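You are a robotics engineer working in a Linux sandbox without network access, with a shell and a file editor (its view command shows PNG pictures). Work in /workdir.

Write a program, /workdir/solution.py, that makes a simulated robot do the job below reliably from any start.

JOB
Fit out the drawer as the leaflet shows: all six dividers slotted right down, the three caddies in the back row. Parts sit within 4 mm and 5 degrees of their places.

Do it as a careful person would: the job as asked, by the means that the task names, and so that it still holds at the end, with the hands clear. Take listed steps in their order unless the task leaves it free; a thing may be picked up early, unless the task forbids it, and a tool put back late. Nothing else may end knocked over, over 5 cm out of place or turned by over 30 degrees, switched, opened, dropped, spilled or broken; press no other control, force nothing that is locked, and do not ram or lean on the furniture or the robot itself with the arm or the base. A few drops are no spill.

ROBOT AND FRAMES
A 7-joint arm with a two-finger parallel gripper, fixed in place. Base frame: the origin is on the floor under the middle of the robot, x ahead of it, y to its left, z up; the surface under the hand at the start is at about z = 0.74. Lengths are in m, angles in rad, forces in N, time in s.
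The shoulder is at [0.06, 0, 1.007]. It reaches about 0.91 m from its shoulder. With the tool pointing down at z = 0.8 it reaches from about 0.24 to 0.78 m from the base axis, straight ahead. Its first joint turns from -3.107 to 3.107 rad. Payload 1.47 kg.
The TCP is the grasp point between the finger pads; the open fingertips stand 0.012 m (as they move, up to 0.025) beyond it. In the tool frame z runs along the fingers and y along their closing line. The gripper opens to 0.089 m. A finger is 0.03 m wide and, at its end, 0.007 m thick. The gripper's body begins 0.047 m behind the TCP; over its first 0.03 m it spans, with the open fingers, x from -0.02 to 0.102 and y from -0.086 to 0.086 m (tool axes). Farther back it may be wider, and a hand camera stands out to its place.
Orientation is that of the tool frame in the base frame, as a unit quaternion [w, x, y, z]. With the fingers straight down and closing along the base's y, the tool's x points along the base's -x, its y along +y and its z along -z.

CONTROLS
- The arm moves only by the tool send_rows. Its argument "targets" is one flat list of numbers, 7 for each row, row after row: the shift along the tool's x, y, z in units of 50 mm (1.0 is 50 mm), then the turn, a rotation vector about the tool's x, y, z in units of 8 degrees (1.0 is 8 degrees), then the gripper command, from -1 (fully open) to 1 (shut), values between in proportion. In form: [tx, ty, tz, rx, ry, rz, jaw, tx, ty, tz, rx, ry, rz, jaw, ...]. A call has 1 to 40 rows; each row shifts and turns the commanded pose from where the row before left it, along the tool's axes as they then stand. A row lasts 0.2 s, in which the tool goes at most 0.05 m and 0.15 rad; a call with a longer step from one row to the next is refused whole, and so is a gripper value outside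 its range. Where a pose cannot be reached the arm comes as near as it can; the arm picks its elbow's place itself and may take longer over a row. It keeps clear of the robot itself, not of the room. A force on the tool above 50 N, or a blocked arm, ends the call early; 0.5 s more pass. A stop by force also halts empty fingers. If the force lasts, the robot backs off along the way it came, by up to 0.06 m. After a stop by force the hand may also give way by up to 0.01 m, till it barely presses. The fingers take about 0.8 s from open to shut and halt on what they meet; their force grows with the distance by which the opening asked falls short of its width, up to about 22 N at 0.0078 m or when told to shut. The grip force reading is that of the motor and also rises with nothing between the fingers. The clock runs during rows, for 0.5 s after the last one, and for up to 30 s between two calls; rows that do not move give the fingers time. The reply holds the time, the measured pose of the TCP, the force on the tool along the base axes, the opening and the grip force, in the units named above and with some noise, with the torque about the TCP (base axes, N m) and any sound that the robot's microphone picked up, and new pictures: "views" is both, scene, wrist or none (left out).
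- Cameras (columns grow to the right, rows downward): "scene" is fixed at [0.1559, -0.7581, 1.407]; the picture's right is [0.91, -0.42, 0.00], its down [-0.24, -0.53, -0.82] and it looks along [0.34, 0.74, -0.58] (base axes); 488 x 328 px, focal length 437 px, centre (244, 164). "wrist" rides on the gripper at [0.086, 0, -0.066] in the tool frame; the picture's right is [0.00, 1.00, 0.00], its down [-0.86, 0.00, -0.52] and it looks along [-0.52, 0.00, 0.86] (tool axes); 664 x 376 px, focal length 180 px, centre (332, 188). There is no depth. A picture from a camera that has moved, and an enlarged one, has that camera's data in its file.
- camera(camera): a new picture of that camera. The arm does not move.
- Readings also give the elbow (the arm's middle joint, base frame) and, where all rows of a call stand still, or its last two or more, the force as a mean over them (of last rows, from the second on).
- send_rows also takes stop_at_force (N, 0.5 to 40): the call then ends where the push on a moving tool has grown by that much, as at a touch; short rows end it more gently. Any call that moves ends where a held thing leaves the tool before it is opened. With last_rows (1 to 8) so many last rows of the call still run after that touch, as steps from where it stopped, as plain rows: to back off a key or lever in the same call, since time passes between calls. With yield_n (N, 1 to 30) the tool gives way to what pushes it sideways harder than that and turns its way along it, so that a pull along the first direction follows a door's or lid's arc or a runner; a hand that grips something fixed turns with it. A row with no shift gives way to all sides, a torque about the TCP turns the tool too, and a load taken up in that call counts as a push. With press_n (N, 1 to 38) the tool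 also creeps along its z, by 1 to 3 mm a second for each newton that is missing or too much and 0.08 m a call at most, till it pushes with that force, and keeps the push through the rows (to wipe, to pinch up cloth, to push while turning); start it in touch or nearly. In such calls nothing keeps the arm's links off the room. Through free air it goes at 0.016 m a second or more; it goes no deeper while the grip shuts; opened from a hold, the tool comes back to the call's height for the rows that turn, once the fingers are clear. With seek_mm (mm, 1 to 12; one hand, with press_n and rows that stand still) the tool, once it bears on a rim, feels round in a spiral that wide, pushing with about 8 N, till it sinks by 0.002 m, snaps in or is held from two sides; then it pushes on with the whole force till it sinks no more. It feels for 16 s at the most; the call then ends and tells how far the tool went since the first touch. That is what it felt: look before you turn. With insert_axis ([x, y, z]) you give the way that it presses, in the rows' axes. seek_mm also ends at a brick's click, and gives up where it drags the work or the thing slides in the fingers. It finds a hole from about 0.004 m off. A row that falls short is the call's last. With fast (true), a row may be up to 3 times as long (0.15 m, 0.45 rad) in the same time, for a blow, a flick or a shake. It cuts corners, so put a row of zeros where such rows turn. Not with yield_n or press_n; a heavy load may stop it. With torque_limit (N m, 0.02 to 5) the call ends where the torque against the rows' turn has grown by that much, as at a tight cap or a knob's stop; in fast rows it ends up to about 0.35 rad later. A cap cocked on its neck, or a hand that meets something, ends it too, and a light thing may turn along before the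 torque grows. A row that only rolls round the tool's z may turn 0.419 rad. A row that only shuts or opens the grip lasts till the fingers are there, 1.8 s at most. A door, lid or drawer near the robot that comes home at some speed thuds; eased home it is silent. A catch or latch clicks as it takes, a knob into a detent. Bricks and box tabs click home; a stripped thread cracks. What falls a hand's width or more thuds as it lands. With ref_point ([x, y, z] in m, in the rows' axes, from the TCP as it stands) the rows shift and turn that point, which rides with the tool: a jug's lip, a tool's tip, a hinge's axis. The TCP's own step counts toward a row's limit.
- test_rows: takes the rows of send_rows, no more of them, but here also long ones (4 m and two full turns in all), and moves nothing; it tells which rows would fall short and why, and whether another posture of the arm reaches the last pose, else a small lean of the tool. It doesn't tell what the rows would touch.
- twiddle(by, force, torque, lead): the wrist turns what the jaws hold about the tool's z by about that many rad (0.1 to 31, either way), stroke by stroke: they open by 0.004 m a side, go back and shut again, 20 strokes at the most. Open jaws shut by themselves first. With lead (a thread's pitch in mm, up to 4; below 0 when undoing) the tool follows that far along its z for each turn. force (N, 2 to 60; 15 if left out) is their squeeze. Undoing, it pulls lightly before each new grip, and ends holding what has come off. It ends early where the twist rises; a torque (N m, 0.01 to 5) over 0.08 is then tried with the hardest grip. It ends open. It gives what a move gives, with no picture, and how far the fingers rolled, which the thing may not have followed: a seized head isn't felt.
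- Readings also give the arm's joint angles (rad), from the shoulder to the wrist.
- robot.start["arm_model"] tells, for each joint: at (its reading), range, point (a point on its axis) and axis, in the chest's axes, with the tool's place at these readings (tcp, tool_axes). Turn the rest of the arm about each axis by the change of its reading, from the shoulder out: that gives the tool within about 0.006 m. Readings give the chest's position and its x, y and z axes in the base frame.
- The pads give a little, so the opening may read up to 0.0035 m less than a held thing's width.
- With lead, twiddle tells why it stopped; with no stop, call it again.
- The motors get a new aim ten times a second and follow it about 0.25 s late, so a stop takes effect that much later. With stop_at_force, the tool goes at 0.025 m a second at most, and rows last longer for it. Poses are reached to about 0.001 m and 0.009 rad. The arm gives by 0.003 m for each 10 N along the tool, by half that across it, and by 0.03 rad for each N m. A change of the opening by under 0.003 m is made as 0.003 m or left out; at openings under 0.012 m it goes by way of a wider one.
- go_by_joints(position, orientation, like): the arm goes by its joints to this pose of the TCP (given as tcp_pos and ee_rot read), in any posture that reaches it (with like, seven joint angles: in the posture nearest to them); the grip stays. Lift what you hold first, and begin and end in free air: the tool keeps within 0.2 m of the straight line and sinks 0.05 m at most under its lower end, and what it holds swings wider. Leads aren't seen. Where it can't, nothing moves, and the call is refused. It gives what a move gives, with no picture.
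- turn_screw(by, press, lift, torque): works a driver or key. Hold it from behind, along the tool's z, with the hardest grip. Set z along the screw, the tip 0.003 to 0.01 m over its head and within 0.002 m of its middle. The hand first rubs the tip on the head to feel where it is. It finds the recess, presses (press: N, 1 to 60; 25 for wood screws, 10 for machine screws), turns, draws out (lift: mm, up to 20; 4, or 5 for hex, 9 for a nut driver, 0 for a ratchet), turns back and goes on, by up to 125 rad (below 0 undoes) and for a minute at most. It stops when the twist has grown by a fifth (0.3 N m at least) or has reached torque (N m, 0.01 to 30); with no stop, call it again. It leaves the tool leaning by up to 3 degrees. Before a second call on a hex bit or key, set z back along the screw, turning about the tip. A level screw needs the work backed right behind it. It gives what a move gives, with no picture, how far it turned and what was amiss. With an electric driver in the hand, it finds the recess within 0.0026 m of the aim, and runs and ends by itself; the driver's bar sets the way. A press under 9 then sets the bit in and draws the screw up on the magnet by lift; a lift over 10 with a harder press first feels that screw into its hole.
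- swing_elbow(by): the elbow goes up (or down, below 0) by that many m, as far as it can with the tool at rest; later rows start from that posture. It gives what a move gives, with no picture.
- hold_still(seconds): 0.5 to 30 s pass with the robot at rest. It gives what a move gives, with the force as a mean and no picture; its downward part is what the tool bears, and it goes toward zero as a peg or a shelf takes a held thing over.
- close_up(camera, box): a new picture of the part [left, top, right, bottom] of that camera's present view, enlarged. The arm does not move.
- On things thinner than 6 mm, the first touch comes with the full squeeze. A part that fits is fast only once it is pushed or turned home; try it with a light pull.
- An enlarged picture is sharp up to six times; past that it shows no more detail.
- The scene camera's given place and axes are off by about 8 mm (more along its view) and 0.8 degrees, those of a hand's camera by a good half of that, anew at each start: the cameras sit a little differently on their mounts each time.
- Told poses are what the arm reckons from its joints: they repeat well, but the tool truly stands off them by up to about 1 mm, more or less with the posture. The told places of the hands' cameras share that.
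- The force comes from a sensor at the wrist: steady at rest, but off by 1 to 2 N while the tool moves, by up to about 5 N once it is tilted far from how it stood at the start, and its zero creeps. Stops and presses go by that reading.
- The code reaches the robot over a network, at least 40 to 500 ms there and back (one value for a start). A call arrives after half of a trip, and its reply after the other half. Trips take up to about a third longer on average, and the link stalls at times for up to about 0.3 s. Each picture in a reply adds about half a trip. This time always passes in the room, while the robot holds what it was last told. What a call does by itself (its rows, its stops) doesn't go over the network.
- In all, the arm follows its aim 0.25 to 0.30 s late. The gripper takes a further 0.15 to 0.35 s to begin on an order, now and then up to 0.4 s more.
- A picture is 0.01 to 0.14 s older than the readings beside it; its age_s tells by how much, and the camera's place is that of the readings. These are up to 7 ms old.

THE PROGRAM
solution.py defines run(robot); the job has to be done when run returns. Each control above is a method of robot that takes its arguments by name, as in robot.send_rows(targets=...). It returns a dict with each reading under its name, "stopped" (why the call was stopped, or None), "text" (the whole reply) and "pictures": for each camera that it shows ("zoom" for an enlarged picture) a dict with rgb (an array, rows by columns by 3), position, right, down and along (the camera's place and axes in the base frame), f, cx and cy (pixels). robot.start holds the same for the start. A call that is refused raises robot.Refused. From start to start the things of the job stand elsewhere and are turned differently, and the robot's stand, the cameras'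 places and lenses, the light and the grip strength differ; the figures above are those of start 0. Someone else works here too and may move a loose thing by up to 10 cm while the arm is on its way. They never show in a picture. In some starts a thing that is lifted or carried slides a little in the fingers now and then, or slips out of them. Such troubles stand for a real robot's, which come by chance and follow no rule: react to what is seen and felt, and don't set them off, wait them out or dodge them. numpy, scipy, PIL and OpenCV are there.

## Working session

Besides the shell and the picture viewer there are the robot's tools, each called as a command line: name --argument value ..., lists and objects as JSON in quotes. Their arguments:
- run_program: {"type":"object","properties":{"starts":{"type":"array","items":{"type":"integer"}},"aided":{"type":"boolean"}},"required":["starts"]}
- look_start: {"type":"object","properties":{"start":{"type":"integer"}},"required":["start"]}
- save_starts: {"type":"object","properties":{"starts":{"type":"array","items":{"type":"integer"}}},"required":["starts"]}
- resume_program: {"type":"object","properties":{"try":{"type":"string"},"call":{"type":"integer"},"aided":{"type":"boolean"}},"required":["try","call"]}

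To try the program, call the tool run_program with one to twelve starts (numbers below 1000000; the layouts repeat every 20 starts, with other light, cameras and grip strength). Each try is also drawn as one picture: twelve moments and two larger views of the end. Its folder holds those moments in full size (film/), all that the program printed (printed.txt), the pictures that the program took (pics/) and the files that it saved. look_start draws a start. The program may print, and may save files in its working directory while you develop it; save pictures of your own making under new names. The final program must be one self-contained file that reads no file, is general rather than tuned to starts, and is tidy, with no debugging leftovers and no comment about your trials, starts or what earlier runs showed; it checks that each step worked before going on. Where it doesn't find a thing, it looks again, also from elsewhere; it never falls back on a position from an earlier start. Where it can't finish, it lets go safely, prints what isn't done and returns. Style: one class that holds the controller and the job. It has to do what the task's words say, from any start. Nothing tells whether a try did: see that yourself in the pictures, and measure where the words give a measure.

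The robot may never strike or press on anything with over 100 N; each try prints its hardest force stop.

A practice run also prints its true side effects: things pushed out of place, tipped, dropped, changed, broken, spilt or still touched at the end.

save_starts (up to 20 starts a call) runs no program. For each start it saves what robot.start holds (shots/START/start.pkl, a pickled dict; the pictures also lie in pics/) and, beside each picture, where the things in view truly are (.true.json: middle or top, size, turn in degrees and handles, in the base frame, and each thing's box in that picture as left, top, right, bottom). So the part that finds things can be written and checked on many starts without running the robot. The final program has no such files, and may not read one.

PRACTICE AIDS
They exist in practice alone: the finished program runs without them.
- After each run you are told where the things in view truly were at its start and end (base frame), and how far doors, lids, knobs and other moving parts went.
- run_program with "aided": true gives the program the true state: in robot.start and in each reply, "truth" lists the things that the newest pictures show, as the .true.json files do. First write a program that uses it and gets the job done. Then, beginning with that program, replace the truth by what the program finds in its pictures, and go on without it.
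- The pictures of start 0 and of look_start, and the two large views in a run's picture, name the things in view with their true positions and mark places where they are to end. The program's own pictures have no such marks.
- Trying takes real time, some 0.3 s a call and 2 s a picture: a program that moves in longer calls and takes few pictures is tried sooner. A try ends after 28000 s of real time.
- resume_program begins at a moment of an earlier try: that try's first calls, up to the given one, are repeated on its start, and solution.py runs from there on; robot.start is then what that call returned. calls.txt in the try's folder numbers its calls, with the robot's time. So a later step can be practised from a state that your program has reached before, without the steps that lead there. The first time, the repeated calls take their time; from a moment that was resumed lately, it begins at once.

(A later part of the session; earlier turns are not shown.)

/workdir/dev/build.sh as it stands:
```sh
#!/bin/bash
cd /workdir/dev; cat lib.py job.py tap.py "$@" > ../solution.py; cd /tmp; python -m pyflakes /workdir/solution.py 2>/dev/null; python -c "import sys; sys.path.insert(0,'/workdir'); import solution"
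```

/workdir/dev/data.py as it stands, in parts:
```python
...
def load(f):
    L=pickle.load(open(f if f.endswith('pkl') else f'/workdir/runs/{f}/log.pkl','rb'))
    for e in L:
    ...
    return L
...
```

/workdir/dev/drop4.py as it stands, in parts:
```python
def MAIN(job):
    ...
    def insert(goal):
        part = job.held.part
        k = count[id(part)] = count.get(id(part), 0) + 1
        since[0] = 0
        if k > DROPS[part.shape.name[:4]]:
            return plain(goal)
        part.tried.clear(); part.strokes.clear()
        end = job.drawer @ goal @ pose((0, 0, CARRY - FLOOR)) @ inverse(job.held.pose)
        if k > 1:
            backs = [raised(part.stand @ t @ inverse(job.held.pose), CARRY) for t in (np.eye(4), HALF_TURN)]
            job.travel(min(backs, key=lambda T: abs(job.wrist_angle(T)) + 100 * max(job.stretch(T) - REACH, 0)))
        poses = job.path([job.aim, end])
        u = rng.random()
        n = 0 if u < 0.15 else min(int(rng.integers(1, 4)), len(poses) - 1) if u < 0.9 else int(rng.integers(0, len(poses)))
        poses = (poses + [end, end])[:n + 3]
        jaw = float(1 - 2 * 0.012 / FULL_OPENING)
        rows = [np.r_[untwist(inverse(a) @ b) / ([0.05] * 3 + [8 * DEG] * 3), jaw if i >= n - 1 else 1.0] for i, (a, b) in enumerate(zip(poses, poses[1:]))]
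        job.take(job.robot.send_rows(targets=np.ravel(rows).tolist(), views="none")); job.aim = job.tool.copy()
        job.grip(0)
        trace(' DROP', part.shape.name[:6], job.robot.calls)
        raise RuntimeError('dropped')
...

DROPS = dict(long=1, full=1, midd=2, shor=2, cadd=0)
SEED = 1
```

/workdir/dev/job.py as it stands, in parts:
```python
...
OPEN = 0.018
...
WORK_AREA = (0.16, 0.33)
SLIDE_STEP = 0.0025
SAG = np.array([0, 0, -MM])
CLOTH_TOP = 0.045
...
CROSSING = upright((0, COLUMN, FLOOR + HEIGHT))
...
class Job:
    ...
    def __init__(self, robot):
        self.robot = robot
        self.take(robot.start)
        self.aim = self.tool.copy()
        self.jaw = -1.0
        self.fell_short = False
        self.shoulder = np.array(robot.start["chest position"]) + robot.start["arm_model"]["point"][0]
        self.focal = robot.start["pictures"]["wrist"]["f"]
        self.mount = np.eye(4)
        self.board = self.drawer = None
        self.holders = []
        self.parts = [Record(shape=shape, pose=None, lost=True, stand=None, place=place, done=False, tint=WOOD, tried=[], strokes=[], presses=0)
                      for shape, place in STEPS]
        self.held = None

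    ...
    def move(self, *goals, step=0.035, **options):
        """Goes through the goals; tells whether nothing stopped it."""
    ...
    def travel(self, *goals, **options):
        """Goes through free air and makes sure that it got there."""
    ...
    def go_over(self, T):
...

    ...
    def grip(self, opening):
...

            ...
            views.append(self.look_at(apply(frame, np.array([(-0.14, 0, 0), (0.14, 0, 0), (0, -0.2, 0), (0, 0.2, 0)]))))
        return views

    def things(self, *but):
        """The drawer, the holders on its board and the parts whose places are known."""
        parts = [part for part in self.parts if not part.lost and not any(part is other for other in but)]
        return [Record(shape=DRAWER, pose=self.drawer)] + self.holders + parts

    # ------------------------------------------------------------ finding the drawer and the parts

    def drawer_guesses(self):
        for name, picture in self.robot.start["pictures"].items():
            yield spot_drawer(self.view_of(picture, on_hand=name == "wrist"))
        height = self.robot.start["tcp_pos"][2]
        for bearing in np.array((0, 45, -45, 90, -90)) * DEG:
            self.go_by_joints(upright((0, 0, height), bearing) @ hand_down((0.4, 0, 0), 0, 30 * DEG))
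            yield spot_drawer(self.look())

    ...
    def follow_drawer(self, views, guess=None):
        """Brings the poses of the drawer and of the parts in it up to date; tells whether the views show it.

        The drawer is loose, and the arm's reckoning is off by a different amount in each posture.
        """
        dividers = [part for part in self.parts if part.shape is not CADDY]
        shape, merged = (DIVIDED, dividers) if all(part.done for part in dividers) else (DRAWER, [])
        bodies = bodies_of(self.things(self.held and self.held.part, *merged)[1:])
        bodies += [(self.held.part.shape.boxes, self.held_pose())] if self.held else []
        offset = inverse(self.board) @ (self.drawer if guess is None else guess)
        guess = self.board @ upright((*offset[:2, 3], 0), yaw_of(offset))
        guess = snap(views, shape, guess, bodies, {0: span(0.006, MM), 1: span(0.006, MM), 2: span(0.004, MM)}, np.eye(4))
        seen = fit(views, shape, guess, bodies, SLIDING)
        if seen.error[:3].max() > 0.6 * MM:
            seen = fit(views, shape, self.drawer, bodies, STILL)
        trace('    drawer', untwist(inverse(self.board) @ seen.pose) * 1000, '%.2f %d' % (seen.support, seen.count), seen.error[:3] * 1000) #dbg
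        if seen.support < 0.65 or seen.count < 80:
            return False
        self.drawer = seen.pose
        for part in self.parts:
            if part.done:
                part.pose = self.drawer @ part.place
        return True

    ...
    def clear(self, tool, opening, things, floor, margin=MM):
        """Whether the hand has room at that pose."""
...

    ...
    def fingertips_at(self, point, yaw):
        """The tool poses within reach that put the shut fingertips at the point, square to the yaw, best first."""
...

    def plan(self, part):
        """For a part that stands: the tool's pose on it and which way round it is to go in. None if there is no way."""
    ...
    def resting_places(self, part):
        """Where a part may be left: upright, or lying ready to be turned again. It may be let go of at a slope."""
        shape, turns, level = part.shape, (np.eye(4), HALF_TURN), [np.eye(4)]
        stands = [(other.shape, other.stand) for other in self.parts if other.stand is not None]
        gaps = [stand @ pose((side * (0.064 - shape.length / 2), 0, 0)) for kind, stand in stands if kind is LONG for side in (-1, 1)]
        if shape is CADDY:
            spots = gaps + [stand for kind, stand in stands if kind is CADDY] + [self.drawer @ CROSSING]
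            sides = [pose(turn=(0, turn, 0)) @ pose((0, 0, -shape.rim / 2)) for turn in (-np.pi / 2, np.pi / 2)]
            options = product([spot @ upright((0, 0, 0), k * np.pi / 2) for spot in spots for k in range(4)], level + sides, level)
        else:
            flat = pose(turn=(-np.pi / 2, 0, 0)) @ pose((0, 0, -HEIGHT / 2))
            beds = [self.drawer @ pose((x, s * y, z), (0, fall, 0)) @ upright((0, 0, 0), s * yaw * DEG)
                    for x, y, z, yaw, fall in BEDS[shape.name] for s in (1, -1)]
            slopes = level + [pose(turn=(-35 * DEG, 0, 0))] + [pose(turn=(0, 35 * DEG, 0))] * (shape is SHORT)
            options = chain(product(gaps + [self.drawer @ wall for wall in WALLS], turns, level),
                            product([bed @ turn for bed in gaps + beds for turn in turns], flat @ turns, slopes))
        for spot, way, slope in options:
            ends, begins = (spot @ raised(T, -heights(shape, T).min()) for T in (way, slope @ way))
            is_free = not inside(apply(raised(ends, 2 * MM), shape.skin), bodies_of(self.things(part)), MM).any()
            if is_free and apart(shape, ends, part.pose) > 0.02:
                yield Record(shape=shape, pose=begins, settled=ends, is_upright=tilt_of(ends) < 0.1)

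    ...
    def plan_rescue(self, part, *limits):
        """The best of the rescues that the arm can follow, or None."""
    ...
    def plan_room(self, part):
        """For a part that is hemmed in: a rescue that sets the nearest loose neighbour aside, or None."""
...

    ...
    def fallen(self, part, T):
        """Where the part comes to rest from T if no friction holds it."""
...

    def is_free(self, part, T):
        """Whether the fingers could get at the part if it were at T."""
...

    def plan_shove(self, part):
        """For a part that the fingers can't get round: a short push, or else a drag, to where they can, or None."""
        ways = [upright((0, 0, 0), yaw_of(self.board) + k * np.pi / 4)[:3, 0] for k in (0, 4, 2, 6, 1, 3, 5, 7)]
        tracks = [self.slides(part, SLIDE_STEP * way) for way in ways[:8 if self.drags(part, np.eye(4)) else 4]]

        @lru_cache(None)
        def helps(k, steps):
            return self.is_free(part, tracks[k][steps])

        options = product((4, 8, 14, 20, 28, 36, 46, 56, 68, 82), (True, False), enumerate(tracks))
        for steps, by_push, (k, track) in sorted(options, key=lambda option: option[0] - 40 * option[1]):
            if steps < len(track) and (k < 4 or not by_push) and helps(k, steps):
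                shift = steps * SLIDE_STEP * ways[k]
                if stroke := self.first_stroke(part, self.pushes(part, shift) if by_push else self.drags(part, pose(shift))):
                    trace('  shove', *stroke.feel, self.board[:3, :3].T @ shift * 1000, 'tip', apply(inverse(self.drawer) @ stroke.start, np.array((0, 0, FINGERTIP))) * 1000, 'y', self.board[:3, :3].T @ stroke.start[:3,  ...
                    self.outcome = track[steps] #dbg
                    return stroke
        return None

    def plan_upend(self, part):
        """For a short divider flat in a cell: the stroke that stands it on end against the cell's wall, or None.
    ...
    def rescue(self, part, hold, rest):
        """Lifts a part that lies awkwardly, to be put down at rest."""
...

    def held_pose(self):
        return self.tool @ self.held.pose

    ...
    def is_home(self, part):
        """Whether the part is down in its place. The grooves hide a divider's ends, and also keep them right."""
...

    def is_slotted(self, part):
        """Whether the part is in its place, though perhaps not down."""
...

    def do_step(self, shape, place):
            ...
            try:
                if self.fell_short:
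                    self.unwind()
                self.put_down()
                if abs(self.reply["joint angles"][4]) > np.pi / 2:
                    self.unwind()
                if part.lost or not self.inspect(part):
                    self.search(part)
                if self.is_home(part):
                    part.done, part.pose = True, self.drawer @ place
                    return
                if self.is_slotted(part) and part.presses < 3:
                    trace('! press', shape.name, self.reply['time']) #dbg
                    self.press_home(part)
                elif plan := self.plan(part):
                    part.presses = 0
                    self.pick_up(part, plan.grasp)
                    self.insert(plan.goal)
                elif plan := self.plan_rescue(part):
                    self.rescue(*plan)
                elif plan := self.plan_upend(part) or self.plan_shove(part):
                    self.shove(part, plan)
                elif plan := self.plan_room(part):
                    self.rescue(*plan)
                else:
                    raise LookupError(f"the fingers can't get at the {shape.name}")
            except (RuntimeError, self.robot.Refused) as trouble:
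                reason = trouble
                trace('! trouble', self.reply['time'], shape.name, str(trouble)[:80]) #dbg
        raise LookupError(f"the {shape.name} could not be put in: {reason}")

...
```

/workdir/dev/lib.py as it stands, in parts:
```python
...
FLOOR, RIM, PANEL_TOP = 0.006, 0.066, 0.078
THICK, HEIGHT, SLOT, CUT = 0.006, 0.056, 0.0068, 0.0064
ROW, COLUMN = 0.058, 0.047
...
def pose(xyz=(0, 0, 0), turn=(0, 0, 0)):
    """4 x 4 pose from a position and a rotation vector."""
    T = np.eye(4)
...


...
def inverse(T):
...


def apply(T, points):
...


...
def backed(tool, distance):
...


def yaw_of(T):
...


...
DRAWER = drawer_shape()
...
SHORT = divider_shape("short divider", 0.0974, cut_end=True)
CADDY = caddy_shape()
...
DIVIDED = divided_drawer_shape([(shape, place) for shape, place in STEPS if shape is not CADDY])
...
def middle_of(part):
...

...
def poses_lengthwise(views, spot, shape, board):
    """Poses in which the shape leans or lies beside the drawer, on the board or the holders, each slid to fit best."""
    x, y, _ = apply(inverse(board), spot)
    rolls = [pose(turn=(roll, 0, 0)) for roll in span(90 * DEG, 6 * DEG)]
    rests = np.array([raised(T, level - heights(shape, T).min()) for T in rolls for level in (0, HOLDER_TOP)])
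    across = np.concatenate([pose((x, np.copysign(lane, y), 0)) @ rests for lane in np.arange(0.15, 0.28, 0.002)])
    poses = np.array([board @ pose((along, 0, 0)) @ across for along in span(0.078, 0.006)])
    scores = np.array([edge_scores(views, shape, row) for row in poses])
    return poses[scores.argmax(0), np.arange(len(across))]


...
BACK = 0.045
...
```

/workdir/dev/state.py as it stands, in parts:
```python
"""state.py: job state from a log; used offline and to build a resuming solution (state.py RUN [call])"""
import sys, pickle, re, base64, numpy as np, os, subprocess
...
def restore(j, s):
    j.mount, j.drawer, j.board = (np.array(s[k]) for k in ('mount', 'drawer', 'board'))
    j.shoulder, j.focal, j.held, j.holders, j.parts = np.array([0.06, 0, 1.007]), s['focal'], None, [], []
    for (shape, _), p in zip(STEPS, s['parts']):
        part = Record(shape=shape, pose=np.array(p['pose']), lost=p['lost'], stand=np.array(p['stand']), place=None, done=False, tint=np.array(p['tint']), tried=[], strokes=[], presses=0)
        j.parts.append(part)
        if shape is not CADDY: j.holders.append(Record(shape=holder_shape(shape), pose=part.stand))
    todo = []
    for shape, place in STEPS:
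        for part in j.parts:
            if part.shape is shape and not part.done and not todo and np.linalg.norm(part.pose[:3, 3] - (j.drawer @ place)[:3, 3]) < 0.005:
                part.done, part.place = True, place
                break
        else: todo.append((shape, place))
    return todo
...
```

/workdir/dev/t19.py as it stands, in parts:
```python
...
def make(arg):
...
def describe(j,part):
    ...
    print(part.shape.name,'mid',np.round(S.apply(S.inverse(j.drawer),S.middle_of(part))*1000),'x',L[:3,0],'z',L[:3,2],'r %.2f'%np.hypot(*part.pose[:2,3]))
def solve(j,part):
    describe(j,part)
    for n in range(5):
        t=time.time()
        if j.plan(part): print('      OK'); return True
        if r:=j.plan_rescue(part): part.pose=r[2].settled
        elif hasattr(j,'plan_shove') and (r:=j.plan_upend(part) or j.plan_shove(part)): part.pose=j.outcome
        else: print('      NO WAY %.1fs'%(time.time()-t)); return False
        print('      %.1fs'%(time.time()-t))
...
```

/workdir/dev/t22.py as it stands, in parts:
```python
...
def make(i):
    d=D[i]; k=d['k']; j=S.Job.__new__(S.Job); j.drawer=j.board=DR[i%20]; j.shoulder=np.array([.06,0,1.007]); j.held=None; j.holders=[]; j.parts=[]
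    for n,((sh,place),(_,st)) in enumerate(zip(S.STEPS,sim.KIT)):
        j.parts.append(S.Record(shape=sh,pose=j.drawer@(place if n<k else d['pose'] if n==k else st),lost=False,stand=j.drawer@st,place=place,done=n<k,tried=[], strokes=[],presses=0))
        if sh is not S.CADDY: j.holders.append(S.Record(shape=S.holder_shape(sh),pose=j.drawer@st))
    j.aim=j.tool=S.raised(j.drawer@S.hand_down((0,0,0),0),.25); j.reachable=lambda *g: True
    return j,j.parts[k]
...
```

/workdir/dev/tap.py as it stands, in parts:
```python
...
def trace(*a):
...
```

```bash
cd /workdir/dev; python - <<'EOF'
s=open('job.py').read()
s=s.replace('''            return self.is_free(part, tracks[k][steps])
''','''            return self.is_free(part, tracks[k][steps]) and self.is_free(part, self.fallen(part, tracks[k][steps]))
''')
s=s.replace("product((4, 8, 14, 20, 28, 36, 46, 56, 68, 82), (True","product((2, 4, 8, 14, 20, 28, 36, 46, 56, 68, 82), (True")
s=s.replace('''    def held_pose(self):
''','''    def lies_by_drawer(self, part):
        return 0.15 < abs(apply(inverse(self.drawer), middle_of(part))[1]) < 0.2

    def slide_drawer(self, part):
        """Takes the drawer by a side wall and slides it a little way from the part, or, the next time, back again."""
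        def local(other):
            return apply(inverse(self.drawer), middle_of(other))

        away = self.drawer @ pose((0, -np.copysign(DRAWER_PLAY, local(part)[1]), 0))
        goal, self.drawer_place = (away, self.drawer) if self.drawer_place is None else (self.drawer_place, None)
        motion, floor, opening = goal @ inverse(self.drawer), self.drawer[2, 3], OPEN + THICK
        riders = [other for other in self.parts if not other.lost and (np.abs(local(other)[:2]) < 0.15).all()]
        spots = apply(self.drawer, np.array([(x, y, RIM - 0.008) for x in (-ROW / 2, ROW / 2) for y in (-0.144, 0.144)]))
        tool = next((T for spot in spots for T in self.fingertips_at(spot, yaw_of(self.drawer))
                     if self.clear(T, opening, self.things(), floor)
                     and self.clear(motion @ T, opening, self.things(*riders)[1:], floor)), None)
        part.slides += 1
        if tool is None:
            raise RuntimeError("the fingers can't get at the drawer's walls")
        self.grip(opening)
        self.go_over(backed(tool, BACK))
        if self.move(tool, stop_at_force=6):
            self.grip(0)
            self.move(motion @ tool, step=0.003, stop_at_force=20)
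            trace('  slid drawer', self.board[:3, :3].T @ (self.tool - tool)[:3, 3] * 1000, self.reply['force'], self.reply['opening']) #dbg
            motion = self.tool @ inverse(tool)
            self.drawer, part.lost = motion @ self.drawer, not any(part is rider for rider in riders)
            for rider in riders:
                rider.pose = motion @ rider.pose
            self.grip(opening)
        self.travel(backed(self.aim, BACK), step=0.015)

    def held_pose(self):
''')
s=s.replace('''                if self.is_home(part):
                    part.done, part.pose = True, self.drawer @ place
                    return
                if self.is_slotted(part) and part.presses < 3:
''','''                is_home, is_aside = self.is_home(part), self.drawer_place is not None
                if is_home and not is_aside:
                    part.done, part.pose = True, self.drawer @ place
                    return
                if is_home:
                    self.slide_drawer(part)
                elif self.is_slotted(part) and part.presses < 3:
''')
s=s.replace('''                elif plan := self.plan_room(part):
                    self.rescue(*plan)
''','''                elif not is_aside and self.lies_by_drawer(part) and part.slides < 5:
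                    self.slide_drawer(part)
                elif plan := self.plan_room(part):
                    self.rescue(*plan)
                elif is_aside:
                    self.slide_drawer(part)
''')
s=s.replace("self.board = self.drawer = None","self.board = self.drawer = self.drawer_place = None")
s=s.replace("strokes=[], presses=0)","strokes=[], presses=0, slides=0)")
s=s.replace("SLIDE_STEP = 0.0025\n","DRAWER_PLAY = 0.022\nSLIDE_STEP = 0.0025\n")
open('job.py','w').write(s)
s=open('lib.py').read()
s=s.replace("np.arange(0.15, 0.28, 0.002)","np.arange(0.13, 0.28, 0.002)")
open('lib.py','w').write(s)
for f in ('state.py','t22.py'):
    s=open(f).read()
    s=s.replace("presses=0)","presses=0,slides=0)").replace("j.shoulder, j.focal, j.held,","j.drawer_place = None; j.shoulder, j.focal, j.held,").replace("j.held=None;","j.held=j.drawer_place=None;")
    open(f,'w').write(s)
s=open('t19.py').read()
s=s[:s.index('def solve(j,part):')]+'''def shift(j,part):
    y=S.apply(S.inverse(j.drawer),S.middle_of(part))[1]
    goal,j.drawer_place=(j.drawer@S.pose((0,-np.sign(y)*0.022,0)),j.drawer) if j.drawer_place is None else (j.drawer_place,None)
    M=goal@S.inverse(j.drawer); riders=[p for p in j.parts if (np.abs(S.apply(S.inverse(j.drawer),S.middle_of(p))[:2])<.15).all()]
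    M=S.pose((M@j.drawer-j.drawer)[:3,3]/11); part.slides+=1
    for _ in range(11):
        j.drawer=M@j.drawer
        for p in riders: p.pose=M@p.pose
        part.pose=j.fallen(part,part.pose)
def solve(j,part):
    describe(j,part)
    for n in range(9):
        t=time.time()
        if j.plan(part): print('      OK'); return True
        if r:=j.plan_rescue(part): part.pose=r[2].settled
        elif r:=j.plan_upend(part) or j.plan_shove(part): part.pose=j.fallen(part,j.outcome)
        elif j.drawer_place is None and j.lies_by_drawer(part) and part.slides<5: shift(j,part); print('      away',end=' '); describe(j,part)
        elif r:=j.plan_room(part): r[0].pose=r[2].settled; print('      room',r[0].shape.name)
        elif j.drawer_place is not None: shift(j,part); print('      back',end=' '); describe(j,part)
        else: print('      NO WAY %.1fs'%(time.time()-t)); return False
if __name__=='__main__':
    np.set_printoptions(precision=1,suppress=True,linewidth=170)
    for a in sys.argv[1:]: print(a,end=' '); solve(*make(a))
'''
open('t19.py','w').write(s)
EOF
./build.sh; export OMP_NUM_THREADS=1 OPENBLAS_NUM_THREADS=1
(timeout 550 python t19.py 047_start10 047_start7:687 047_start7 > /tmp/a1.txt 2>&1 &) ; timeout 550 python t19.py 047_start7:564 047_start1:684 047_start1 2>&1 | cut -c1-200; sleep 15; cut -c1-200 /tmp/a1.txt
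```

```text
047_start7:564 short divider mid [ -87. -172.   32.] x [1.  0.  0.2] z [-0.2  0.7  0.7] r 0.63
        shove stop_at_force [-50.   0.   0.] tip [ -19.  -180.4   21.1] y [-0. -1.  0.] lean 0 to [-136.4 -190.8    1.9] 44
        rescue cost 199 rest tilt 90 [ 29. -75.  65.] w 56 open 0.064 tilts [0, 0] tcp [-36.  -19.8  28. ] z [0. 1. 0.]
        rescue cost 63 rest tilt 0 [  3.7 228.7   0. ] w 6 open 0.031 tilts [45, 0] tcp [ 0.   0.  65.5] z [ 0.  0. -1.]
      OK
047_start1:684 short divider mid [  32. -173.   31.] x [1.  0.  0.2] z [-0.2  0.7  0.7] r 0.66
      away short divider mid [  32. -190.   25.] x [ 1.  -0.   0.2] z [-0.1  0.9  0.5] r 0.66
Traceback (most recent call last):
  File "/workdir/dev/t19.py", line 46, in <module>
    for a in sys.argv[1:]: print(a,end=' '); solve(*make(a))
                                             ~~~~~^^^^^^^^^^
  File "/workdir/dev/t19.py", line 41, in solve
    elif r:=j.plan_room(part): r[0].pose=r[2].settled; print('      room',r[0].shape.name)
            ~~~~~~~~~~~^^^^^^
  File "/workdir/solution.py", line 1322, in plan_room
    return next(filter(None, (self.plan_rescue(other, True, [part]) for other in others)), None)
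  File "/workdir/solution.py", line 1322, in <genexpr>
    return next(filter(None, (self.plan_rescue(other, True, [part]) for other in others)), None)
                              ~~~~~~~~~~~~~~~~^^^^^^^^^^^^^^^^^^^^^
  File "/workdir/solution.py", line 1311, in plan_rescue
    for hold, rest in islice(self.rescues(part, *limits), 60):
                      ~~~~~~^^^^^^^^^^^^^^^^^^^^^^^^^^^^^^^^^
  File "/workdir/solution.py", line 1302, in rescues
    if can_take(k) and leads_on(n) == wanted:
                       ~~~~~~~~^^^
  File "/workdir/solution.py", line 1299, in leads_on
    return bool(self.plan(part) if rests[n].is_upright else next(self.rescues(part, True), None))
                ~~~~~~~~~^^^^^^
  File "/workdir/solution.py", line 1214, in plan
    tools = part.pose @ grasp, self.drawer @ place @ turn @ grasp
                               ~~~~~~~~~~~~^~~~~~~
ValueError: matmul: Input operand 1 does not have enough dimensions (has 0, gufunc core with signature (n?,k),(k,m?)->(n?,m?) requires 1)
```

```bash
cd /workdir/dev; sed -i "s/place=None, done=False/place=_, done=False/" state.py; export OMP_NUM_THREADS=1 OPENBLAS_NUM_THREADS=1; sleep 20; cut -c1-200 /tmp/a1.txt | head -30
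(timeout 500 python t19.py 047_start7:687 047_start7 > /tmp/a1.txt 2>&1 &) ; timeout 500 python t19.py 047_start1:684 047_start1 2>&1 | cut -c1-200; sleep 25; cut -c1-200 /tmp/a1.txt
```

```text
047_start10 long divider mid [-8. 91. 40.] x [-1.   0.1  0.3] z [-0.1 -1.   0. ] r 0.62
        shove press_n [-3.5 -3.5  0. ] tip [-7.8 90.9 48.4] y [ 1.  -0.1 -0. ] lean 0 to [ -8.  115.3  40.2] 90
        rescue cost 221 rest tilt 88 [-43.   88.3  75.6] w 56 open 0.064 tilts [14, 4] tcp [ 90.  -19.8  28. ] z [0. 1. 0.]
        rescue cost 91 rest tilt 0 [-124.    0.   66.] w 6 open 0.035 tilts [58, 0] tcp [108.    0.   46.5] z [ 0.  0. -1.]
      OK
047_start7:687 short divider mid [  29. -172.   31.] x [1.  0.  0.2] z [-0.2  0.7  0.7] r 0.73
      away short divider mid [  28. -187.   14.] x [1.  0.1 0.2] z [-0.1  1.  -0. ] r 0.73
        shove press_n [  0. -20.   0.] tip [  28.2 -187.2   22. ] y [ 0.1 -1.   0. ] lean 0 to [  29.2 -234.5   14. ] 90
        rescue cost 1200 rest tilt 90 [ 29. -75.  65.] w 56 open 0.064 tilts [12, 0] tcp [ 36.  -19.8  28. ] z [0. 1. 0.]
        rescue cost 1173 rest tilt 90 [ 29. -19.  65.] w 56 open 0.064 tilts [0, 0] tcp [ 0.  -2.3 28. ] z [0. 1. 0.]
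        rescue cost 1173 rest tilt 90 [ 29. -75.  65.] w 56 open 0.064 tilts [0, 0] tcp [ 0.  -2.3 28. ] z [0. 1. 0.]
        rescue cost 1173 rest tilt 90 [ 29. -19.  65.] w 56 open 0.064 tilts [0, 0] tcp [ 0.  -2.3 28. ] z [0. 1. 0.]
        rescue cost 1173 rest tilt 90 [ 29. -75.  65.] w 56 open 0.064 tilts [0, 0] tcp [ 0.  -2.3 28. ] z [0. 1. 0.]
        rescue cost 1173 rest tilt 90 [ 29. -19.  65.] w 56 open 0.064 tilts [0, 0] tcp [ 0.  -2.3 28. ] z [0. 1. 0.]
        rescue cost 1173 rest tilt 90 [ 29. -75.  65.] w 56 open 0.064 tilts [0, 0] tcp [ 0.  -2.3 28. ] z [0. 1. 0.]
047_start7 short divider mid [ 107. -179.    3.] x [ 1. -0. -0.] z [0. 1. 0.] r 0.80
      away short divider mid [ 107. -201.    3.] x [ 1. -0. -0.] z [ 0.  1. -0.] r 0.80
      back short divider mid [ 107. -179.    3.] x [ 1. -0. -0.] z [ 0.  1. -0.] r 0.80
      away short divider mid [ 107. -201.    3.] x [ 1. -0. -0.] z [ 0.  1. -0.] r 0.80
      back short divider mid [ 107. -179.    3.] x [ 1. -0. -0.] z [ 0.  1. -0.] r 0.80
      away short divider mid [ 107. -201.    3.] x [ 1. -0. -0.] z [ 0.  1. -0.] r 0.80
      back short divider mid [ 107. -179.    3.] x [ 1. -0. -0.] z [ 0.  1. -0.] r 0.80
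      NO WAY 2.3s
047_start1:684 short divider mid [  32. -173.   31.] x [1.  0.  0.2] z [-0.2  0.7  0.7] r 0.66
      away short divider mid [  32. -190.   25.] x [ 1.  -0.   0.2] z [-0.1  0.9  0.5] r 0.66
        rescue cost -19 rest tilt 0 [-48.4 205.2   0. ] w 6 open 0.014 tilts [0, 0] tcp [ 0.   0.  68.5] z [ 0.  0. -1.]
      room caddy
        shove stop_at_force [10. -0. -0.] tip [ -38.7 -191.9   15.4] y [-0. -1.  0.] lean 0 to [  42.4 -214.2   12.7] 63
        rescue cost 328 rest tilt 125 [ 29.  -69.9  96.6] w 6 open 0.031 tilts [27, 55] tcp [-36.    0.   -9.5] z [0. 0. 1.]
        rescue cost 77 rest tilt 0 [-124.    0.   66.] w 6 open 0.031 tilts [45, 0] tcp [ 0.   0.  65.5] z [ 0.  0. -1.]
      OK
047_start1 short divider mid [ 108. -179.    5.] x [ 1.  0. -0.] z [-0.  1.  0.] r 0.74
      away short divider mid [ 108. -201.    3.] x [1. 0. 0.] z [-0.  1.  0.] r 0.74
      back short divider mid [ 108. -180.    3.] x [1. 0. 0.] z [-0.  1.  0.] r 0.74
      away short divider mid [ 108. -202.    3.] x [1. 0. 0.] z [-0.  1.  0.] r 0.74
      back short divider mid [ 108. -180.    3.] x [1. 0. 0.] z [-0.  1.  0.] r 0.74
      away short divider mid [ 108. -202.    3.] x [1. 0. 0.] z [-0.  1.  0.] r 0.74
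      back short divider mid [ 108. -180.    3.] x [1. 0. 0.] z [-0.  1.  0.] r 0.73
      NO WAY 2.4s
047_start7:687 short divider mid [  29. -172.   31.] x [1.  0.  0.2] z [-0.2  0.7  0.7] r 0.73
      away short divider mid [  28. -187.   14.] x [1.  0.1 0.2] z [-0.1  1.  -0. ] r 0.73
        shove press_n [  0. -20.   0.] tip [  28.2 -187.2   22. ] y [ 0.1 -1.   0. ] lean 0 to [  29.2 -234.5   14. ] 90
        rescue cost 1200 rest tilt 90 [ 29. -75.  65.] w 56 open 0.064 tilts [12, 0] tcp [ 36.  -19.8  28. ] z [0. 1. 0.]
        rescue cost 1173 rest tilt 90 [ 29. -19.  65.] w 56 open 0.064 tilts [0, 0] tcp [ 0.  -2.3 28. ] z [0. 1. 0.]
        rescue cost 1173 rest tilt 90 [ 29. -75.  65.] w 56 open 0.064 tilts [0, 0] tcp [ 0.  -2.3 28. ] z [0. 1. 0.]
        rescue cost 1173 rest tilt 90 [ 29. -19.  65.] w 56 open 0.064 tilts [0, 0] tcp [ 0.  -2.3 28. ] z [0. 1. 0.]
        rescue cost 1173 rest tilt 90 [ 29. -75.  65.] w 56 open 0.064 tilts [0, 0] tcp [ 0.  -2.3 28. ] z [0. 1. 0.]
        rescue cost 1173 rest tilt 90 [ 29. -19.  65.] w 56 open 0.064 tilts [0, 0] tcp [ 0.  -2.3 28. ] z [0. 1. 0.]
        rescue cost 1173 rest tilt 90 [ 29. -75.  65.] w 56 open 0.064 tilts [0, 0] tcp [ 0.  -2.3 28. ] z [0. 1. 0.]
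047_start7 short divider mid [ 107. -179.    3.] x [ 1. -0. -0.] z [0. 1. 0.] r 0.80
      away short divider mid [ 107. -201.    3.] x [ 1. -0. -0.] z [ 0.  1. -0.] r 0.80
      back short divider mid [ 107. -179.    3.] x [ 1. -0. -0.] z [ 0.  1. -0.] r 0.80
      away short divider mid [ 107. -201.    3.] x [ 1. -0. -0.] z [ 0.  1. -0.] r 0.80
      back short divider mid [ 107. -179.    3.] x [ 1. -0. -0.] z [ 0.  1. -0.] r 0.80
      away short divider mid [ 107. -201.    3.] x [ 1. -0. -0.] z [ 0.  1. -0.] r 0.80
      back short divider mid [ 107. -179.    3.] x [ 1. -0. -0.] z [ 0.  1. -0.] r 0.80
      NO WAY 2.0s
```

```bash
cd /workdir/dev; export OMP_NUM_THREADS=1 OPENBLAS_NUM_THREADS=1; python - <<'EOF'
import pickle
for r in ('047_start7','047_start1'):
    L=pickle.load(open(f'/workdir/runs/{r}/log.pkl','rb'))
    print([(e['call'],e['tag'][-22:-8]) for e in L if e['call']>610 and 'inspect' in e['tag']][1::2])
EOF
grep -n -e DROP -e 'rescue cost' ../runs/047_start7/trace.txt | tail -6 | cut -c1-150;  grep -n -e DROP -e 'rescue cost' ../runs/047_start1/trace.txt | tail -6 | cut -c1-150
```

```text
[(626, 'ounted/inspect'), (630, 'ounted/inspect'), (651, 'ounted/inspect'), (669, 'ounted/inspect'), (687, 'ounted/inspect'), (704, 'ounted/inspect')]
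[(627, 'ounted/inspect'), (645, 'ounted/inspect'), (662, 'ounted/inspect'), (684, 'ounted/inspect'), (701, 'ounted/inspect'), (718, 'ounted/inspect'), (736, 'ounted/inspect'), (754, 'ounted/inspect')]
315:  rescue cost 36 rest tilt 0 [  2.79 228.58  -0.27] w 6 open 0.014 tilts [45, 45] tcp [47.28  0.   49.28] z [-0.71 -0.   -0.71]
334: DROP short  553
351:  rescue cost 19 rest tilt 0 [  2.9  229.12   0.2 ] w 6 open 0.023 tilts [35, 15] tcp [-33.54   0.    46.82] z [ 0.26  0.   -0.97]
389: DROP short  640
398:  rescue cost -19 rest tilt 0 [ 24.76 228.26   0.18] w 6 open 0.014 tilts [0, 0] tcp [ 0.   0.  68.5] z [ 0.  0. -1.]
410:  rescue cost -2 rest tilt 0 [ 0. 47. 62.] w 55 open 0.063 tilts [15, 15] tcp [  0.   -32.79  33.33] z [ 0.    0.26 -0.97]
401: DROP short  616
410:  rescue cost 184 rest tilt 90 [ 29.   -75.    92.39] w 56 open 0.064 tilts [12, 25] tcp [ 0.58 -2.66 28.  ] z [0.87 0.5  0.  ]
421:  rescue cost 63 rest tilt 0 [-27.61 227.23   0.24] w 6 open 0.031 tilts [45, 0] tcp [ 0.   0.  65.5] z [ 0.  0. -1.]
436: DROP short  673
462:  rescue cost -14 rest tilt 0 [-48.54 227.01   0.47] w 55 open 0.063 tilts [15, 15] tcp [  0.   -32.79  33.33] z [ 0.    0.26 -0.97]
474:  rescue cost -19 rest tilt 0 [ 24.62 227.23   0.33] w 6 open 0.014 tilts [0, 0] tcp [ 0.   0.  68.5] z [ 0.  0. -1.]
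```

```bash
cd /workdir/dev; export OMP_NUM_THREADS=1 OPENBLAS_NUM_THREADS=1; timeout 500 python t19.py 047_start7:651 047_start7:669 2>&1 | cut -c1-200; sed -n 1,200p sim.py | head -70
```

```text
047_start7:651 short divider mid [  29. -172.   31.] x [0.98 0.   0.21] z [-0.15  0.7   0.7 ] r 0.73
      away short divider mid [  28. -189.   24.] x [ 0.99 -0.01  0.15] z [-0.07  0.87  0.49] r 0.73
        rescue cost -19 rest tilt 0 [ 24.85 206.24   0.17] w 6 open 0.014 tilts [0, 0] tcp [ 0.   0.  68.5] z [ 0.  0. -1.]
      room caddy
        shove stop_at_force [-5.  0.  0.] tip [  96.59 -197.09   22.  ] y [-0. -1.  0.] lean 15 to [  25.08 -213.28    9.55] 61
        rescue cost 198 rest tilt 90 [ 29. -75.  65.] w 56 open 0.064 tilts [29, 0] tcp [-18.   -19.83  28.  ] z [0. 1. 0.]
        rescue cost 76 rest tilt 0 [-124.   -0.   66.] w 6 open 0.031 tilts [45, 0] tcp [ 0.   0.  65.5] z [ 0.  0. -1.]
      OK
047_start7:669 short divider mid [  29. -172.   31.] x [0.98 0.   0.21] z [-0.15  0.7   0.7 ] r 0.73
      away short divider mid [  28. -189.   24.] x [ 0.99 -0.    0.15] z [-0.07  0.87  0.5 ] r 0.73
        rescue cost -2 rest tilt 0 [ 0. 47. 62.] w 55 open 0.063 tilts [15, 15] tcp [  0.   -32.79  33.33] z [ 0.    0.26 -0.97]
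      room caddy
      back short divider mid [  28. -171.   28.] x [0.99 0.   0.11] z [-0.08  0.69  0.72] r 0.73
      away short divider mid [  28. -189.   24.] x [ 0.99 -0.    0.15] z [-0.07  0.87  0.5 ] r 0.73
      back short divider mid [  28. -171.   28.] x [0.99 0.   0.11] z [-0.08  0.69  0.72] r 0.73
      away short divider mid [  28. -189.   24.] x [ 0.99 -0.    0.15] z [-0.07  0.87  0.5 ] r 0.73
      back short divider mid [  28. -171.   28.] x [0.99 0.   0.11] z [-0.08  0.69  0.72] r 0.73
      NO WAY 1.7s
"""sim.py N: a crude batched rigid-body model of dropped parts in the drawer's frame -> simdrops.pkl"""
import sys, pickle, time, numpy as np
import lib as S
from scipy.spatial.transform import Rotation as Ro
KIT=[(S.LONG,S.upright((-.012,.227,0))),(S.LONG,S.upright((-.012,.267,0))),(S.FULL,S.upright((-.012,.187,0))),(S.MIDDLE,S.upright((-.012,-.19,0))),
     (S.SHORT,S.upright((-.087,-.2254,0))),(S.SHORT,S.upright((.063,-.2254,0))),
     (S.CADDY,S.upright((.104,-.284,0),np.pi/2)),(S.CADDY,S.upright((-.012,-.284,0),np.pi/2)),(S.CADDY,S.upright((-.128,-.284,0),np.pi/2))]
def boxes_for(k):
    B=list(S.DRAWER.boxes)+[np.array([(-.186,.163),(-.311,.283),(-.05,0)]),np.array([(-.5,.5),(-.6,.6),(-.06,-.009)]),
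       np.array([(-.12,.12),(-.5,-.325),(-.05,.025)]),np.array([(-.12,.12),(.30,.5),(-.05,.025)])]
    add=lambda sh,T: B.extend(np.sort(S.apply(T,b.T).T) for b in sh.boxes)
    for i,(sh,T) in enumerate(KIT):
        if sh is not S.CADDY: add(S.holder_shape(sh),T)
        if i<k: add(*S.STEPS[i])
        if i>k: add(sh,T)
    return np.array(B)
LO=np.array([-.33,-.45,-.03]); DIM=np.array([660,900,120])
def simulate(k,R,p,v,w,T=1.3,dt=4e-4,mu=.55):
    sh=KIT[k][0]; B=boxes_for(k); G=np.full(DIM,-1,np.int8)
    for i in np.argsort(-np.prod(B[:,:,1]-B[:,:,0],1))[::-1]:
        a,b=np.clip(np.floor((B[i,:,0]-LO)*1000).astype(int),0,DIM),np.clip(np.ceil((B[i,:,1]-LO)*1000).astype(int),0,DIM)
        G[a[0]:b[0],a[1]:b[1],a[2]:b[2]]=i
    G[0]=G[-1]=-1;G[:,0]=G[:,-1]=-1;G[:,:,-1]=-1
    P=np.unique(np.round(np.concatenate([S.surface(b,.011) for b in sh.boxes]+[sh.points]),4),axis=0)
    if sh is S.CADDY: P=P[(np.abs(P[:,0])>.027)|(np.abs(P[:,1])>.0425)|(P[:,2]<1e-4)|(P[:,2]>.045)]
    vol=np.prod(sh.boxes[:,:,1]-sh.boxes[:,:,0],1); cen=sh.boxes.mean(2); com=vol@cen/vol.sum()
    sq=vol@((cen-com)**2+(sh.boxes[:,:,1]-sh.boxes[:,:,0])**2/12)/vol.sum(); I=sq.sum()-sq
    P=(P-com).astype('f4'); p=p+R@com; N=len(p); live=np.arange(N); calm=np.zeros(N); Gf=G.ravel()
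    for it in range(int(T/dt)):
        if it%50==0:
            calm=np.where((np.linalg.norm(v,axis=1)<.004)&(np.linalg.norm(w,axis=1)<.08),calm+1,0); live=np.flatnonzero(calm<5)
            if not len(live): break
        Rl,pl,vl,wl=R[live],p[live],v[live],w[live]; n=len(live)
        r=P@Rl.transpose(0,2,1).astype('f4'); X=r+(pl-LO)[:,None].astype('f4')
        idx=np.clip((X*1000).astype('i4'),0,(DIM-1).astype('i4')); hit=Gf[(idx[...,0]*DIM[1]+idx[...,1])*DIM[2]+idx[...,2]]
        b,j=np.nonzero(hit>=0); F=np.zeros((n,3)); M=np.zeros((n,3))
        if len(b):
            x=X[b,j]+LO; bx=B[hit[b,j]]; d=np.concatenate([x-bx[:,:,0],bx[:,:,1]-x],1); d[:,2]+=1
            ok=d.min(1)>0; b,j,d=b[ok],j[ok],d[ok]; f=d.argmin(1); dep=d.min(1); nr=np.r_[-np.eye(3),np.eye(3)][f]
            rr=r[b,j].astype(float); u=vl[b]+np.cross(wl[b],rr); un=(u*nr).sum(1); ut=u-un[:,None]*nr
            share=1/np.bincount(b*6+f,minlength=6*n)[b*6+f]*.25
            fn=np.maximum(9e5*dep-1100*un*np.minimum(dep/5e-5,1),0)*share
            s=np.linalg.norm(ut,axis=1)+1e-9; ft=np.minimum(mu*fn,s*share*1500)
            ff=fn[:,None]*nr-ut*(ft/s)[:,None]; mm=np.cross(rr,ff)
            for a in range(3): F[:,a]=np.bincount(b,ff[:,a],n); M[:,a]=np.bincount(b,mm[:,a],n)
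        vl=vl+dt*(F+(0,0,-9.81)); wb=np.einsum('nji,nj->ni',Rl,wl); mb=np.einsum('nji,nj->ni',Rl,M)
        wb=wb+dt*(mb-np.cross(wb,I*wb))/I; wl=np.einsum('nij,nj->ni',Rl,wb)
        R[live]=Ro.from_rotvec(wl*dt).as_matrix()@Rl; p[live]=pl+dt*vl; v[live]=vl; w[live]=wl
    out=np.tile(np.eye(4),(N,1,1)); out[:,:3,:3]=R; out[:,:3,3]=p-R@com
    return out,calm>=5
def starts(k,N,rng):
    sh,A=KIT[k]; R,p,v,w,kind=[],[],[],[],[]
    for _ in range(N):
        G=S.STEPS[k][1]; d=G[:3,3]-A[:3,3]; d[2]=0; turn=S.wrap(S.yaw_of(G)-S.yaw_of(A))
        if not sh.cut_end: turn=(turn+np.pi/2)%np.pi-np.pi/2
        if abs(abs(turn)-np.pi/2)<.1 and not sh.cut_end: turn*=rng.choice((-1,1))
        dur=max(np.linalg.norm(d)/.175,abs(turn)/.6); u=rng.random()
        if u<.35: t=0; h=rng.uniform(.03,.11); vel=(0,0,.1); om=0; kind.append('lift')
        else:
            t=min(rng.uniform(.1,.7)/dur,1) if u<.85 else rng.random(); h=.1; vel=d/dur; om=turn/dur; kind.append('early' if u<.85 else 'late')
        T=S.upright(A[:3,3]+t*d+(0,0,h),S.yaw_of(A)+t*turn)@S.pose(rng.normal(0,.0005,3),rng.normal(0,(.01,.03,.01)))
        R.append(T[:3,:3]);p.append(T[:3,3]);v.append(np.array(vel)+rng.normal(0,.01,3));w.append(np.array((0,0,om))+rng.normal(0,.25,3))
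    return [np.array(a,float) for a in (R,p,v,w)],kind
def job(a):
    k,N=a; t=time.time(); st,kind=starts(k,N,np.random.default_rng(k)); out,calm=simulate(k,*st)
    print(k,'%.0fs'%(time.time()-t),'calm',calm.sum(),'tilts',np.histogram([S.tilt_of(T)/S.DEG for T in out],[0,15,60,120,165,181])[0],flush=True)
    return [dict(k=k,pose=T,kind=c,calm=q) for T,c,q in zip(out,kind,calm)]
if __name__=='__main__':
    from multiprocessing import Pool
    with Pool(2) as pool: D=sum(pool.map(job,[(k,int(sys.argv[1])) for k in range(9)],1),[])
```

```bash
cd /workdir/dev; python - <<'EOF'
s=open('job.py').read()
s=s.replace("if kind is CADDY] + [self.drawer @ CROSSING]\n","if kind is CADDY] + [self.drawer @ CROSSING] * self.is_divided()\n")
s=s.replace('''        dividers = [part for part in self.parts if part.shape is not CADDY]
        shape, merged = (DIVIDED, dividers) if all(part.done for part in dividers) else (DRAWER, [])
''','''        shape, merged = (DIVIDED, self.dividers()) if self.is_divided() else (DRAWER, [])
''')
s=s.replace('''    # ------------------------------------------------------------ finding the drawer and the parts
''','''    def dividers(self):
        return [part for part in self.parts if part.shape is not CADDY]

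    def is_divided(self):
        return all(part.done for part in self.dividers())

    # ------------------------------------------------------------ finding the drawer and the parts
''')
open('job.py','w').write(s)
s=open('drop4.py').read()
s=s.replace("        if k > DROPS[part.shape.name[:4]]:","        rear = part.shape is SHORT and apply(inverse(job.board), part.stand[:3, 3])[0] > 0\n        if k > (3 if rear else DROPS[part.shape.name[:4]]):")
s=s.replace("        poses = (poses + [end, end])","        n = 1\n        poses = (poses + [end, end])")
s=s.replace("DROPS = dict(long=1, full=1, midd=2, shor=2, cadd=0)","DROPS = dict(long=0, full=0, midd=0, shor=0, cadd=0)")
open('drop5.py','w').write(s)
EOF
./build.sh drop5.py
```

```text
(no output)
```

run_program --starts '[1,7]' --aided true

```text
start 1: the program ran to its end; ended at 942 s after 541 calls; force stops 0; side effects: none; picture: runs/048_start1/film.png
truly, at the start (base frame, m): long divider middle [0.267, 0.511, 0.777], turned 45.0 degrees; long divider middle [0.295, 0.483, 0.777], turned 45.0 degrees; full-width divider middle [0.323, 0.454, 0.777], turned 45.0 degrees; middle divider middle [0.59, 0.188, 0.777], turned 45.0 degrees; short divider middle [0.562, 0.11, 0.777], turned 45.0 degrees; short divider middle [0.668, 0.216, 0.777], turned 45.0 degrees; oak caddy middle [0.575, 0.039, 0.788], turned 45.0 degrees; oak caddy middle [0.657, 0.122, 0.788], turned 45.0 degrees; oak caddy middle [0.738, 0.204, 0.788], turned 45.0 degrees; grooved drawer middle [0.451, 0.318, 0.788], turned -45.0 degrees; parts board middle [0.467, 0.311, 0.751], turned -45.0 degrees
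truly, at the end (base frame, m): long divider middle [0.497, 0.298, 0.783], turned 45.0 degrees; long divider middle [0.431, 0.364, 0.783], turned 45.0 degrees; full-width divider middle [0.505, 0.372, 0.783], turned -45.0 degrees; middle divider middle [0.432, 0.363, 0.783], turned -45.0 degrees; short divider middle [0.357, 0.355, 0.783], turned -45.0 degrees; short divider middle [0.488, 0.224, 0.783], turned 135.0 degrees; oak caddy middle [0.594, 0.328, 0.794], turned 135.0 degrees; oak caddy middle [0.528, 0.394, 0.794], turned 135.0 degrees; oak caddy middle [0.461, 0.461, 0.794], turned 135.0 degrees; grooved drawer middle [0.451, 0.318, 0.788], turned -45.0 degrees; parts board middle [0.467, 0.311, 0.751], turned -45.0 degrees; drawer leaflet middle [0.833, 0.504, 0.873], turned -48.0 degrees; orange t-shirt middle [0.789, 0.018, 0.759], its own corners (two of the hem, then the upper outer ends) [[0.807, 0.101, 0.742], [0.828, 0.107, 0.742], [0.851, 0.009, 0.741], [0.868, 0.029, 0.742]], the middle of its top edge [0.729, -0.057, 0.761], 23% lying open
All six dividers and three caddies are in their places.
! end: calls 541 pics 172 time 941.8 cpu 68

start 7: the program ran to its end; ended at 781 s after 416 calls; force stops 0; side effects: none; picture: runs/048_start7/film.png
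truly, at the start (base frame, m): long divider middle [0.337, 0.511, 0.777], turned 45.0 degrees; long divider middle [0.366, 0.483, 0.777], turned 45.0 degrees; full-width divider middle [0.394, 0.454, 0.777], turned 45.0 degrees; middle divider middle [0.661, 0.188, 0.777], turned 45.0 degrees; short divider middle [0.632, 0.11, 0.777], turned 45.0 degrees; short divider middle [0.738, 0.216, 0.777], turned 45.0 degrees; oak caddy middle [0.645, 0.04, 0.788], turned 45.0 degrees; oak caddy middle [0.727, 0.122, 0.788], turned 45.0 degrees; oak caddy middle [0.809, 0.204, 0.788], turned 45.0 degrees; grooved drawer middle [0.522, 0.318, 0.788], turned -45.0 degrees; parts board middle [0.537, 0.311, 0.751], turned -45.0 degrees
truly, at the end (base frame, m): long divider middle [0.568, 0.298, 0.783], turned 45.0 degrees; long divider middle [0.501, 0.364, 0.783], turned 45.0 degrees; full-width divider middle [0.576, 0.372, 0.783], turned -45.0 degrees; middle divider middle [0.502, 0.363, 0.783], turned -45.0 degrees; short divider middle [0.428, 0.355, 0.783], turned -45.0 degrees; short divider middle [0.559, 0.225, 0.783], turned 135.0 degrees; oak caddy middle [0.664, 0.33, 0.794], turned 135.0 degrees; oak caddy middle [0.598, 0.396, 0.794], turned 135.0 degrees; oak caddy middle [0.531, 0.461, 0.794], turned 135.0 degrees; grooved drawer middle [0.522, 0.318, 0.788], turned -45.0 degrees; parts board middle [0.537, 0.311, 0.751], turned -45.0 degrees; drawer leaflet middle [0.846, 0.59, 0.873], turned -42.0 degrees; orange t-shirt middle [0.86, 0.018, 0.759], its own corners (two of the hem, then the upper outer ends) [[0.877, 0.101, 0.742], [0.899, 0.107, 0.742], [0.921, 0.009, 0.741], [0.938, 0.029, 0.742]], the middle of its top edge [0.8, -0.057, 0.761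], 23% lying open
All six dividers and three caddies are in their places.
! end: calls 416 pics 137 time 780.9 cpu 52
```

```bash
cd /workdir; for r in 048_start1 048_start7; do echo $r; awk '/DROP/{p=1} p' runs/$r/trace.txt | grep -e DROP -e 'rescue cost' -e shove -e slid -e inspect -e '^!' -e stroke | sed -e 's/inspect \[[^]]*\]/inspect/' | cut -c1-150 | head -48; done
```

```text
048_start1
 DROP short  232
! trouble 405.7 short divider dropped
  inspect 0.98 215 at [  79.86 -224.97   32.21] tilt 81
  rescue cost 188 rest tilt 90 [29. 75. 65.] w 56 open 0.064 tilts [20, 30] tcp [-3.16  8.48 28.  ] z [ 0.5  -0.87  0.  ]
  inspect 0.94 198 at [27.59 74.44 65.22] tilt 91
  rescue cost 64 rest tilt 0 [  3.11 227.28   0.21] w 6 open 0.031 tilts [46, 0] tcp [ 0.   0.  65.5] z [ 0.  0. -1.]
  inspect 0.99 199 at [  1.94 227.28  -0.11] tilt 0
 DROP short  289
! trouble 520.2 short divider dropped
  inspect 0.94 229 at [  83.97 -169.52   41.38] tilt 87
  rescue cost 180 rest tilt 90 [ 29.   -75.    92.39] w 56 open 0.064 tilts [12, 10] tcp [ 0.47 -2.53 28.  ] z [0.71 0.71 0.  ]
  inspect 0.58 120 at [ 27.49 -73.84  64.62] tilt 90
  inspect 0.91 190 at [ 21.07 -73.89  64.47] tilt 89
  rescue cost 63 rest tilt 0 [  3.2  227.14  -0.18] w 6 open 0.031 tilts [44, 0] tcp [ 0.   0.  65.5] z [ 0.  0. -1.]
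  inspect 0.99 199 at [  1.62 227.98   0.18] tilt 0
 DROP short  356
! trouble 644.0 short divider dropped
  inspect 0.98 197 at [  41.56 -211.66    5.84] tilt 40
  rescue cost 27 rest tilt 0 [  3.31 227.56   0.37] w 6 open 0.028 tilts [11, 15] tcp [-0.65  0.   58.41] z [ 0.26  0.   -0.97]
  inspect 1.00 201 at [  5.85 227.28  -0.05] tilt 0
! trouble 708.6 short divider the short divider slid in the fingers
  inspect 0.99 152 at [-124.1     1.36   65.07] tilt 0
  inspect 0.99 145 at [-58.39 -92.3    6.38] tilt 0
  inspect 0.99 364 at [ 103.89 -284.1    -0.71] tilt 0
! trouble 792.0 caddy the caddy slid in the fingers
  inspect 0.97 396 at [-0.52 46.8  62.02] tilt 0
  inspect 0.85 336 at [90.12 94.46  5.75] tilt 0
  inspect 0.98 402 at [ -12.13 -283.95   -0.33] tilt 0
  inspect 0.92 353 at [90.53 -0.35  5.85] tilt 0
  inspect 0.99 408 at [-128.25 -283.92   -0.03] tilt 0
  inspect 0.96 379 at [ 90.52 -93.89   5.86] tilt 0
! end: calls 541 pics 172 time 941.8 cpu 68
048_start7
 DROP short  200
! trouble 378.1 short divider dropped
  inspect 0.98 200 at [  44.93 -211.47    3.89] tilt 33
  rescue cost 18 rest tilt 0 [  3.48 227.26   0.5 ] w 6 open 0.02 tilts [18, 0] tcp [-18.    0.   58.5] z [ 0.  0. -1.]
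! trouble 412.4 short divider the fingers met something on their way to the short divider
  inspect 1.00 200 at [  45.04 -211.36    3.87] tilt 33
  rescue cost 27 rest tilt 0 [  3.52 227.53   0.39] w 6 open 0.018 tilts [18, 0] tcp [18.   0.  65.5] z [ 0.  0. -1.]
  inspect 0.98 189 at [  4.3  228.14   0.21] tilt 0
! trouble 471.2 short divider the arm fell short
! unwind 471.2 [ 0.26  1.19  0.32  0.37 -0.3   1.59 -0.46]
  inspect 0.99 147 at [-124.55    0.5    64.95] tilt 0
 DROP short  268
! trouble 508.6 short divider dropped
  inspect 0.95 222 at [  59.69 -182.12   28.14] tilt 62
  rescue cost 81 rest tilt 0 [  3.58 227.05   0.62] w 6 open 0.028 tilts [8, 60] tcp [-56.17   0.    57.25] z [ 0.87  0.   -0.5 ]
! unwind 556.6 [ 0.07  0.29  1.02  2.56 -2.59  0.76  2.64]
  inspect 0.99 195 at [  5.35 227.49   0.35] tilt 0
  inspect 0.98 147 at [-57.59 -92.34   6.08] tilt 0
  inspect 0.97 375 at [ 103.52 -284.73   -1.41] tilt 0
  inspect 0.90 341 at [90.41 94.21  5.75] tilt 0
  inspect 0.96 384 at [ -12.73 -284.49   -0.48] tilt 0
  inspect 0.90 334 at [90.62  0.76  5.5 ] tilt 0
  inspect 0.96 382 at [-128.54 -284.31    0.67] tilt 0
  inspect 0.87 321 at [ 90.88 -93.12   5.68] tilt 1
! end: calls 416 pics 137 time 780.9 cpu 52
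```

```bash
cd /workdir/dev; export OMP_NUM_THREADS=1 OPENBLAS_NUM_THREADS=1; python state.py 047_start7 651 1; sed -i 's/with Pool(2)/with Pool(int(os.environ.get("NP",2)))/' t22.py; (NP=1 nohup python t22.py odd > /tmp/t22_out.txt 2>&1 &)
```

```text
resume at call 651
```

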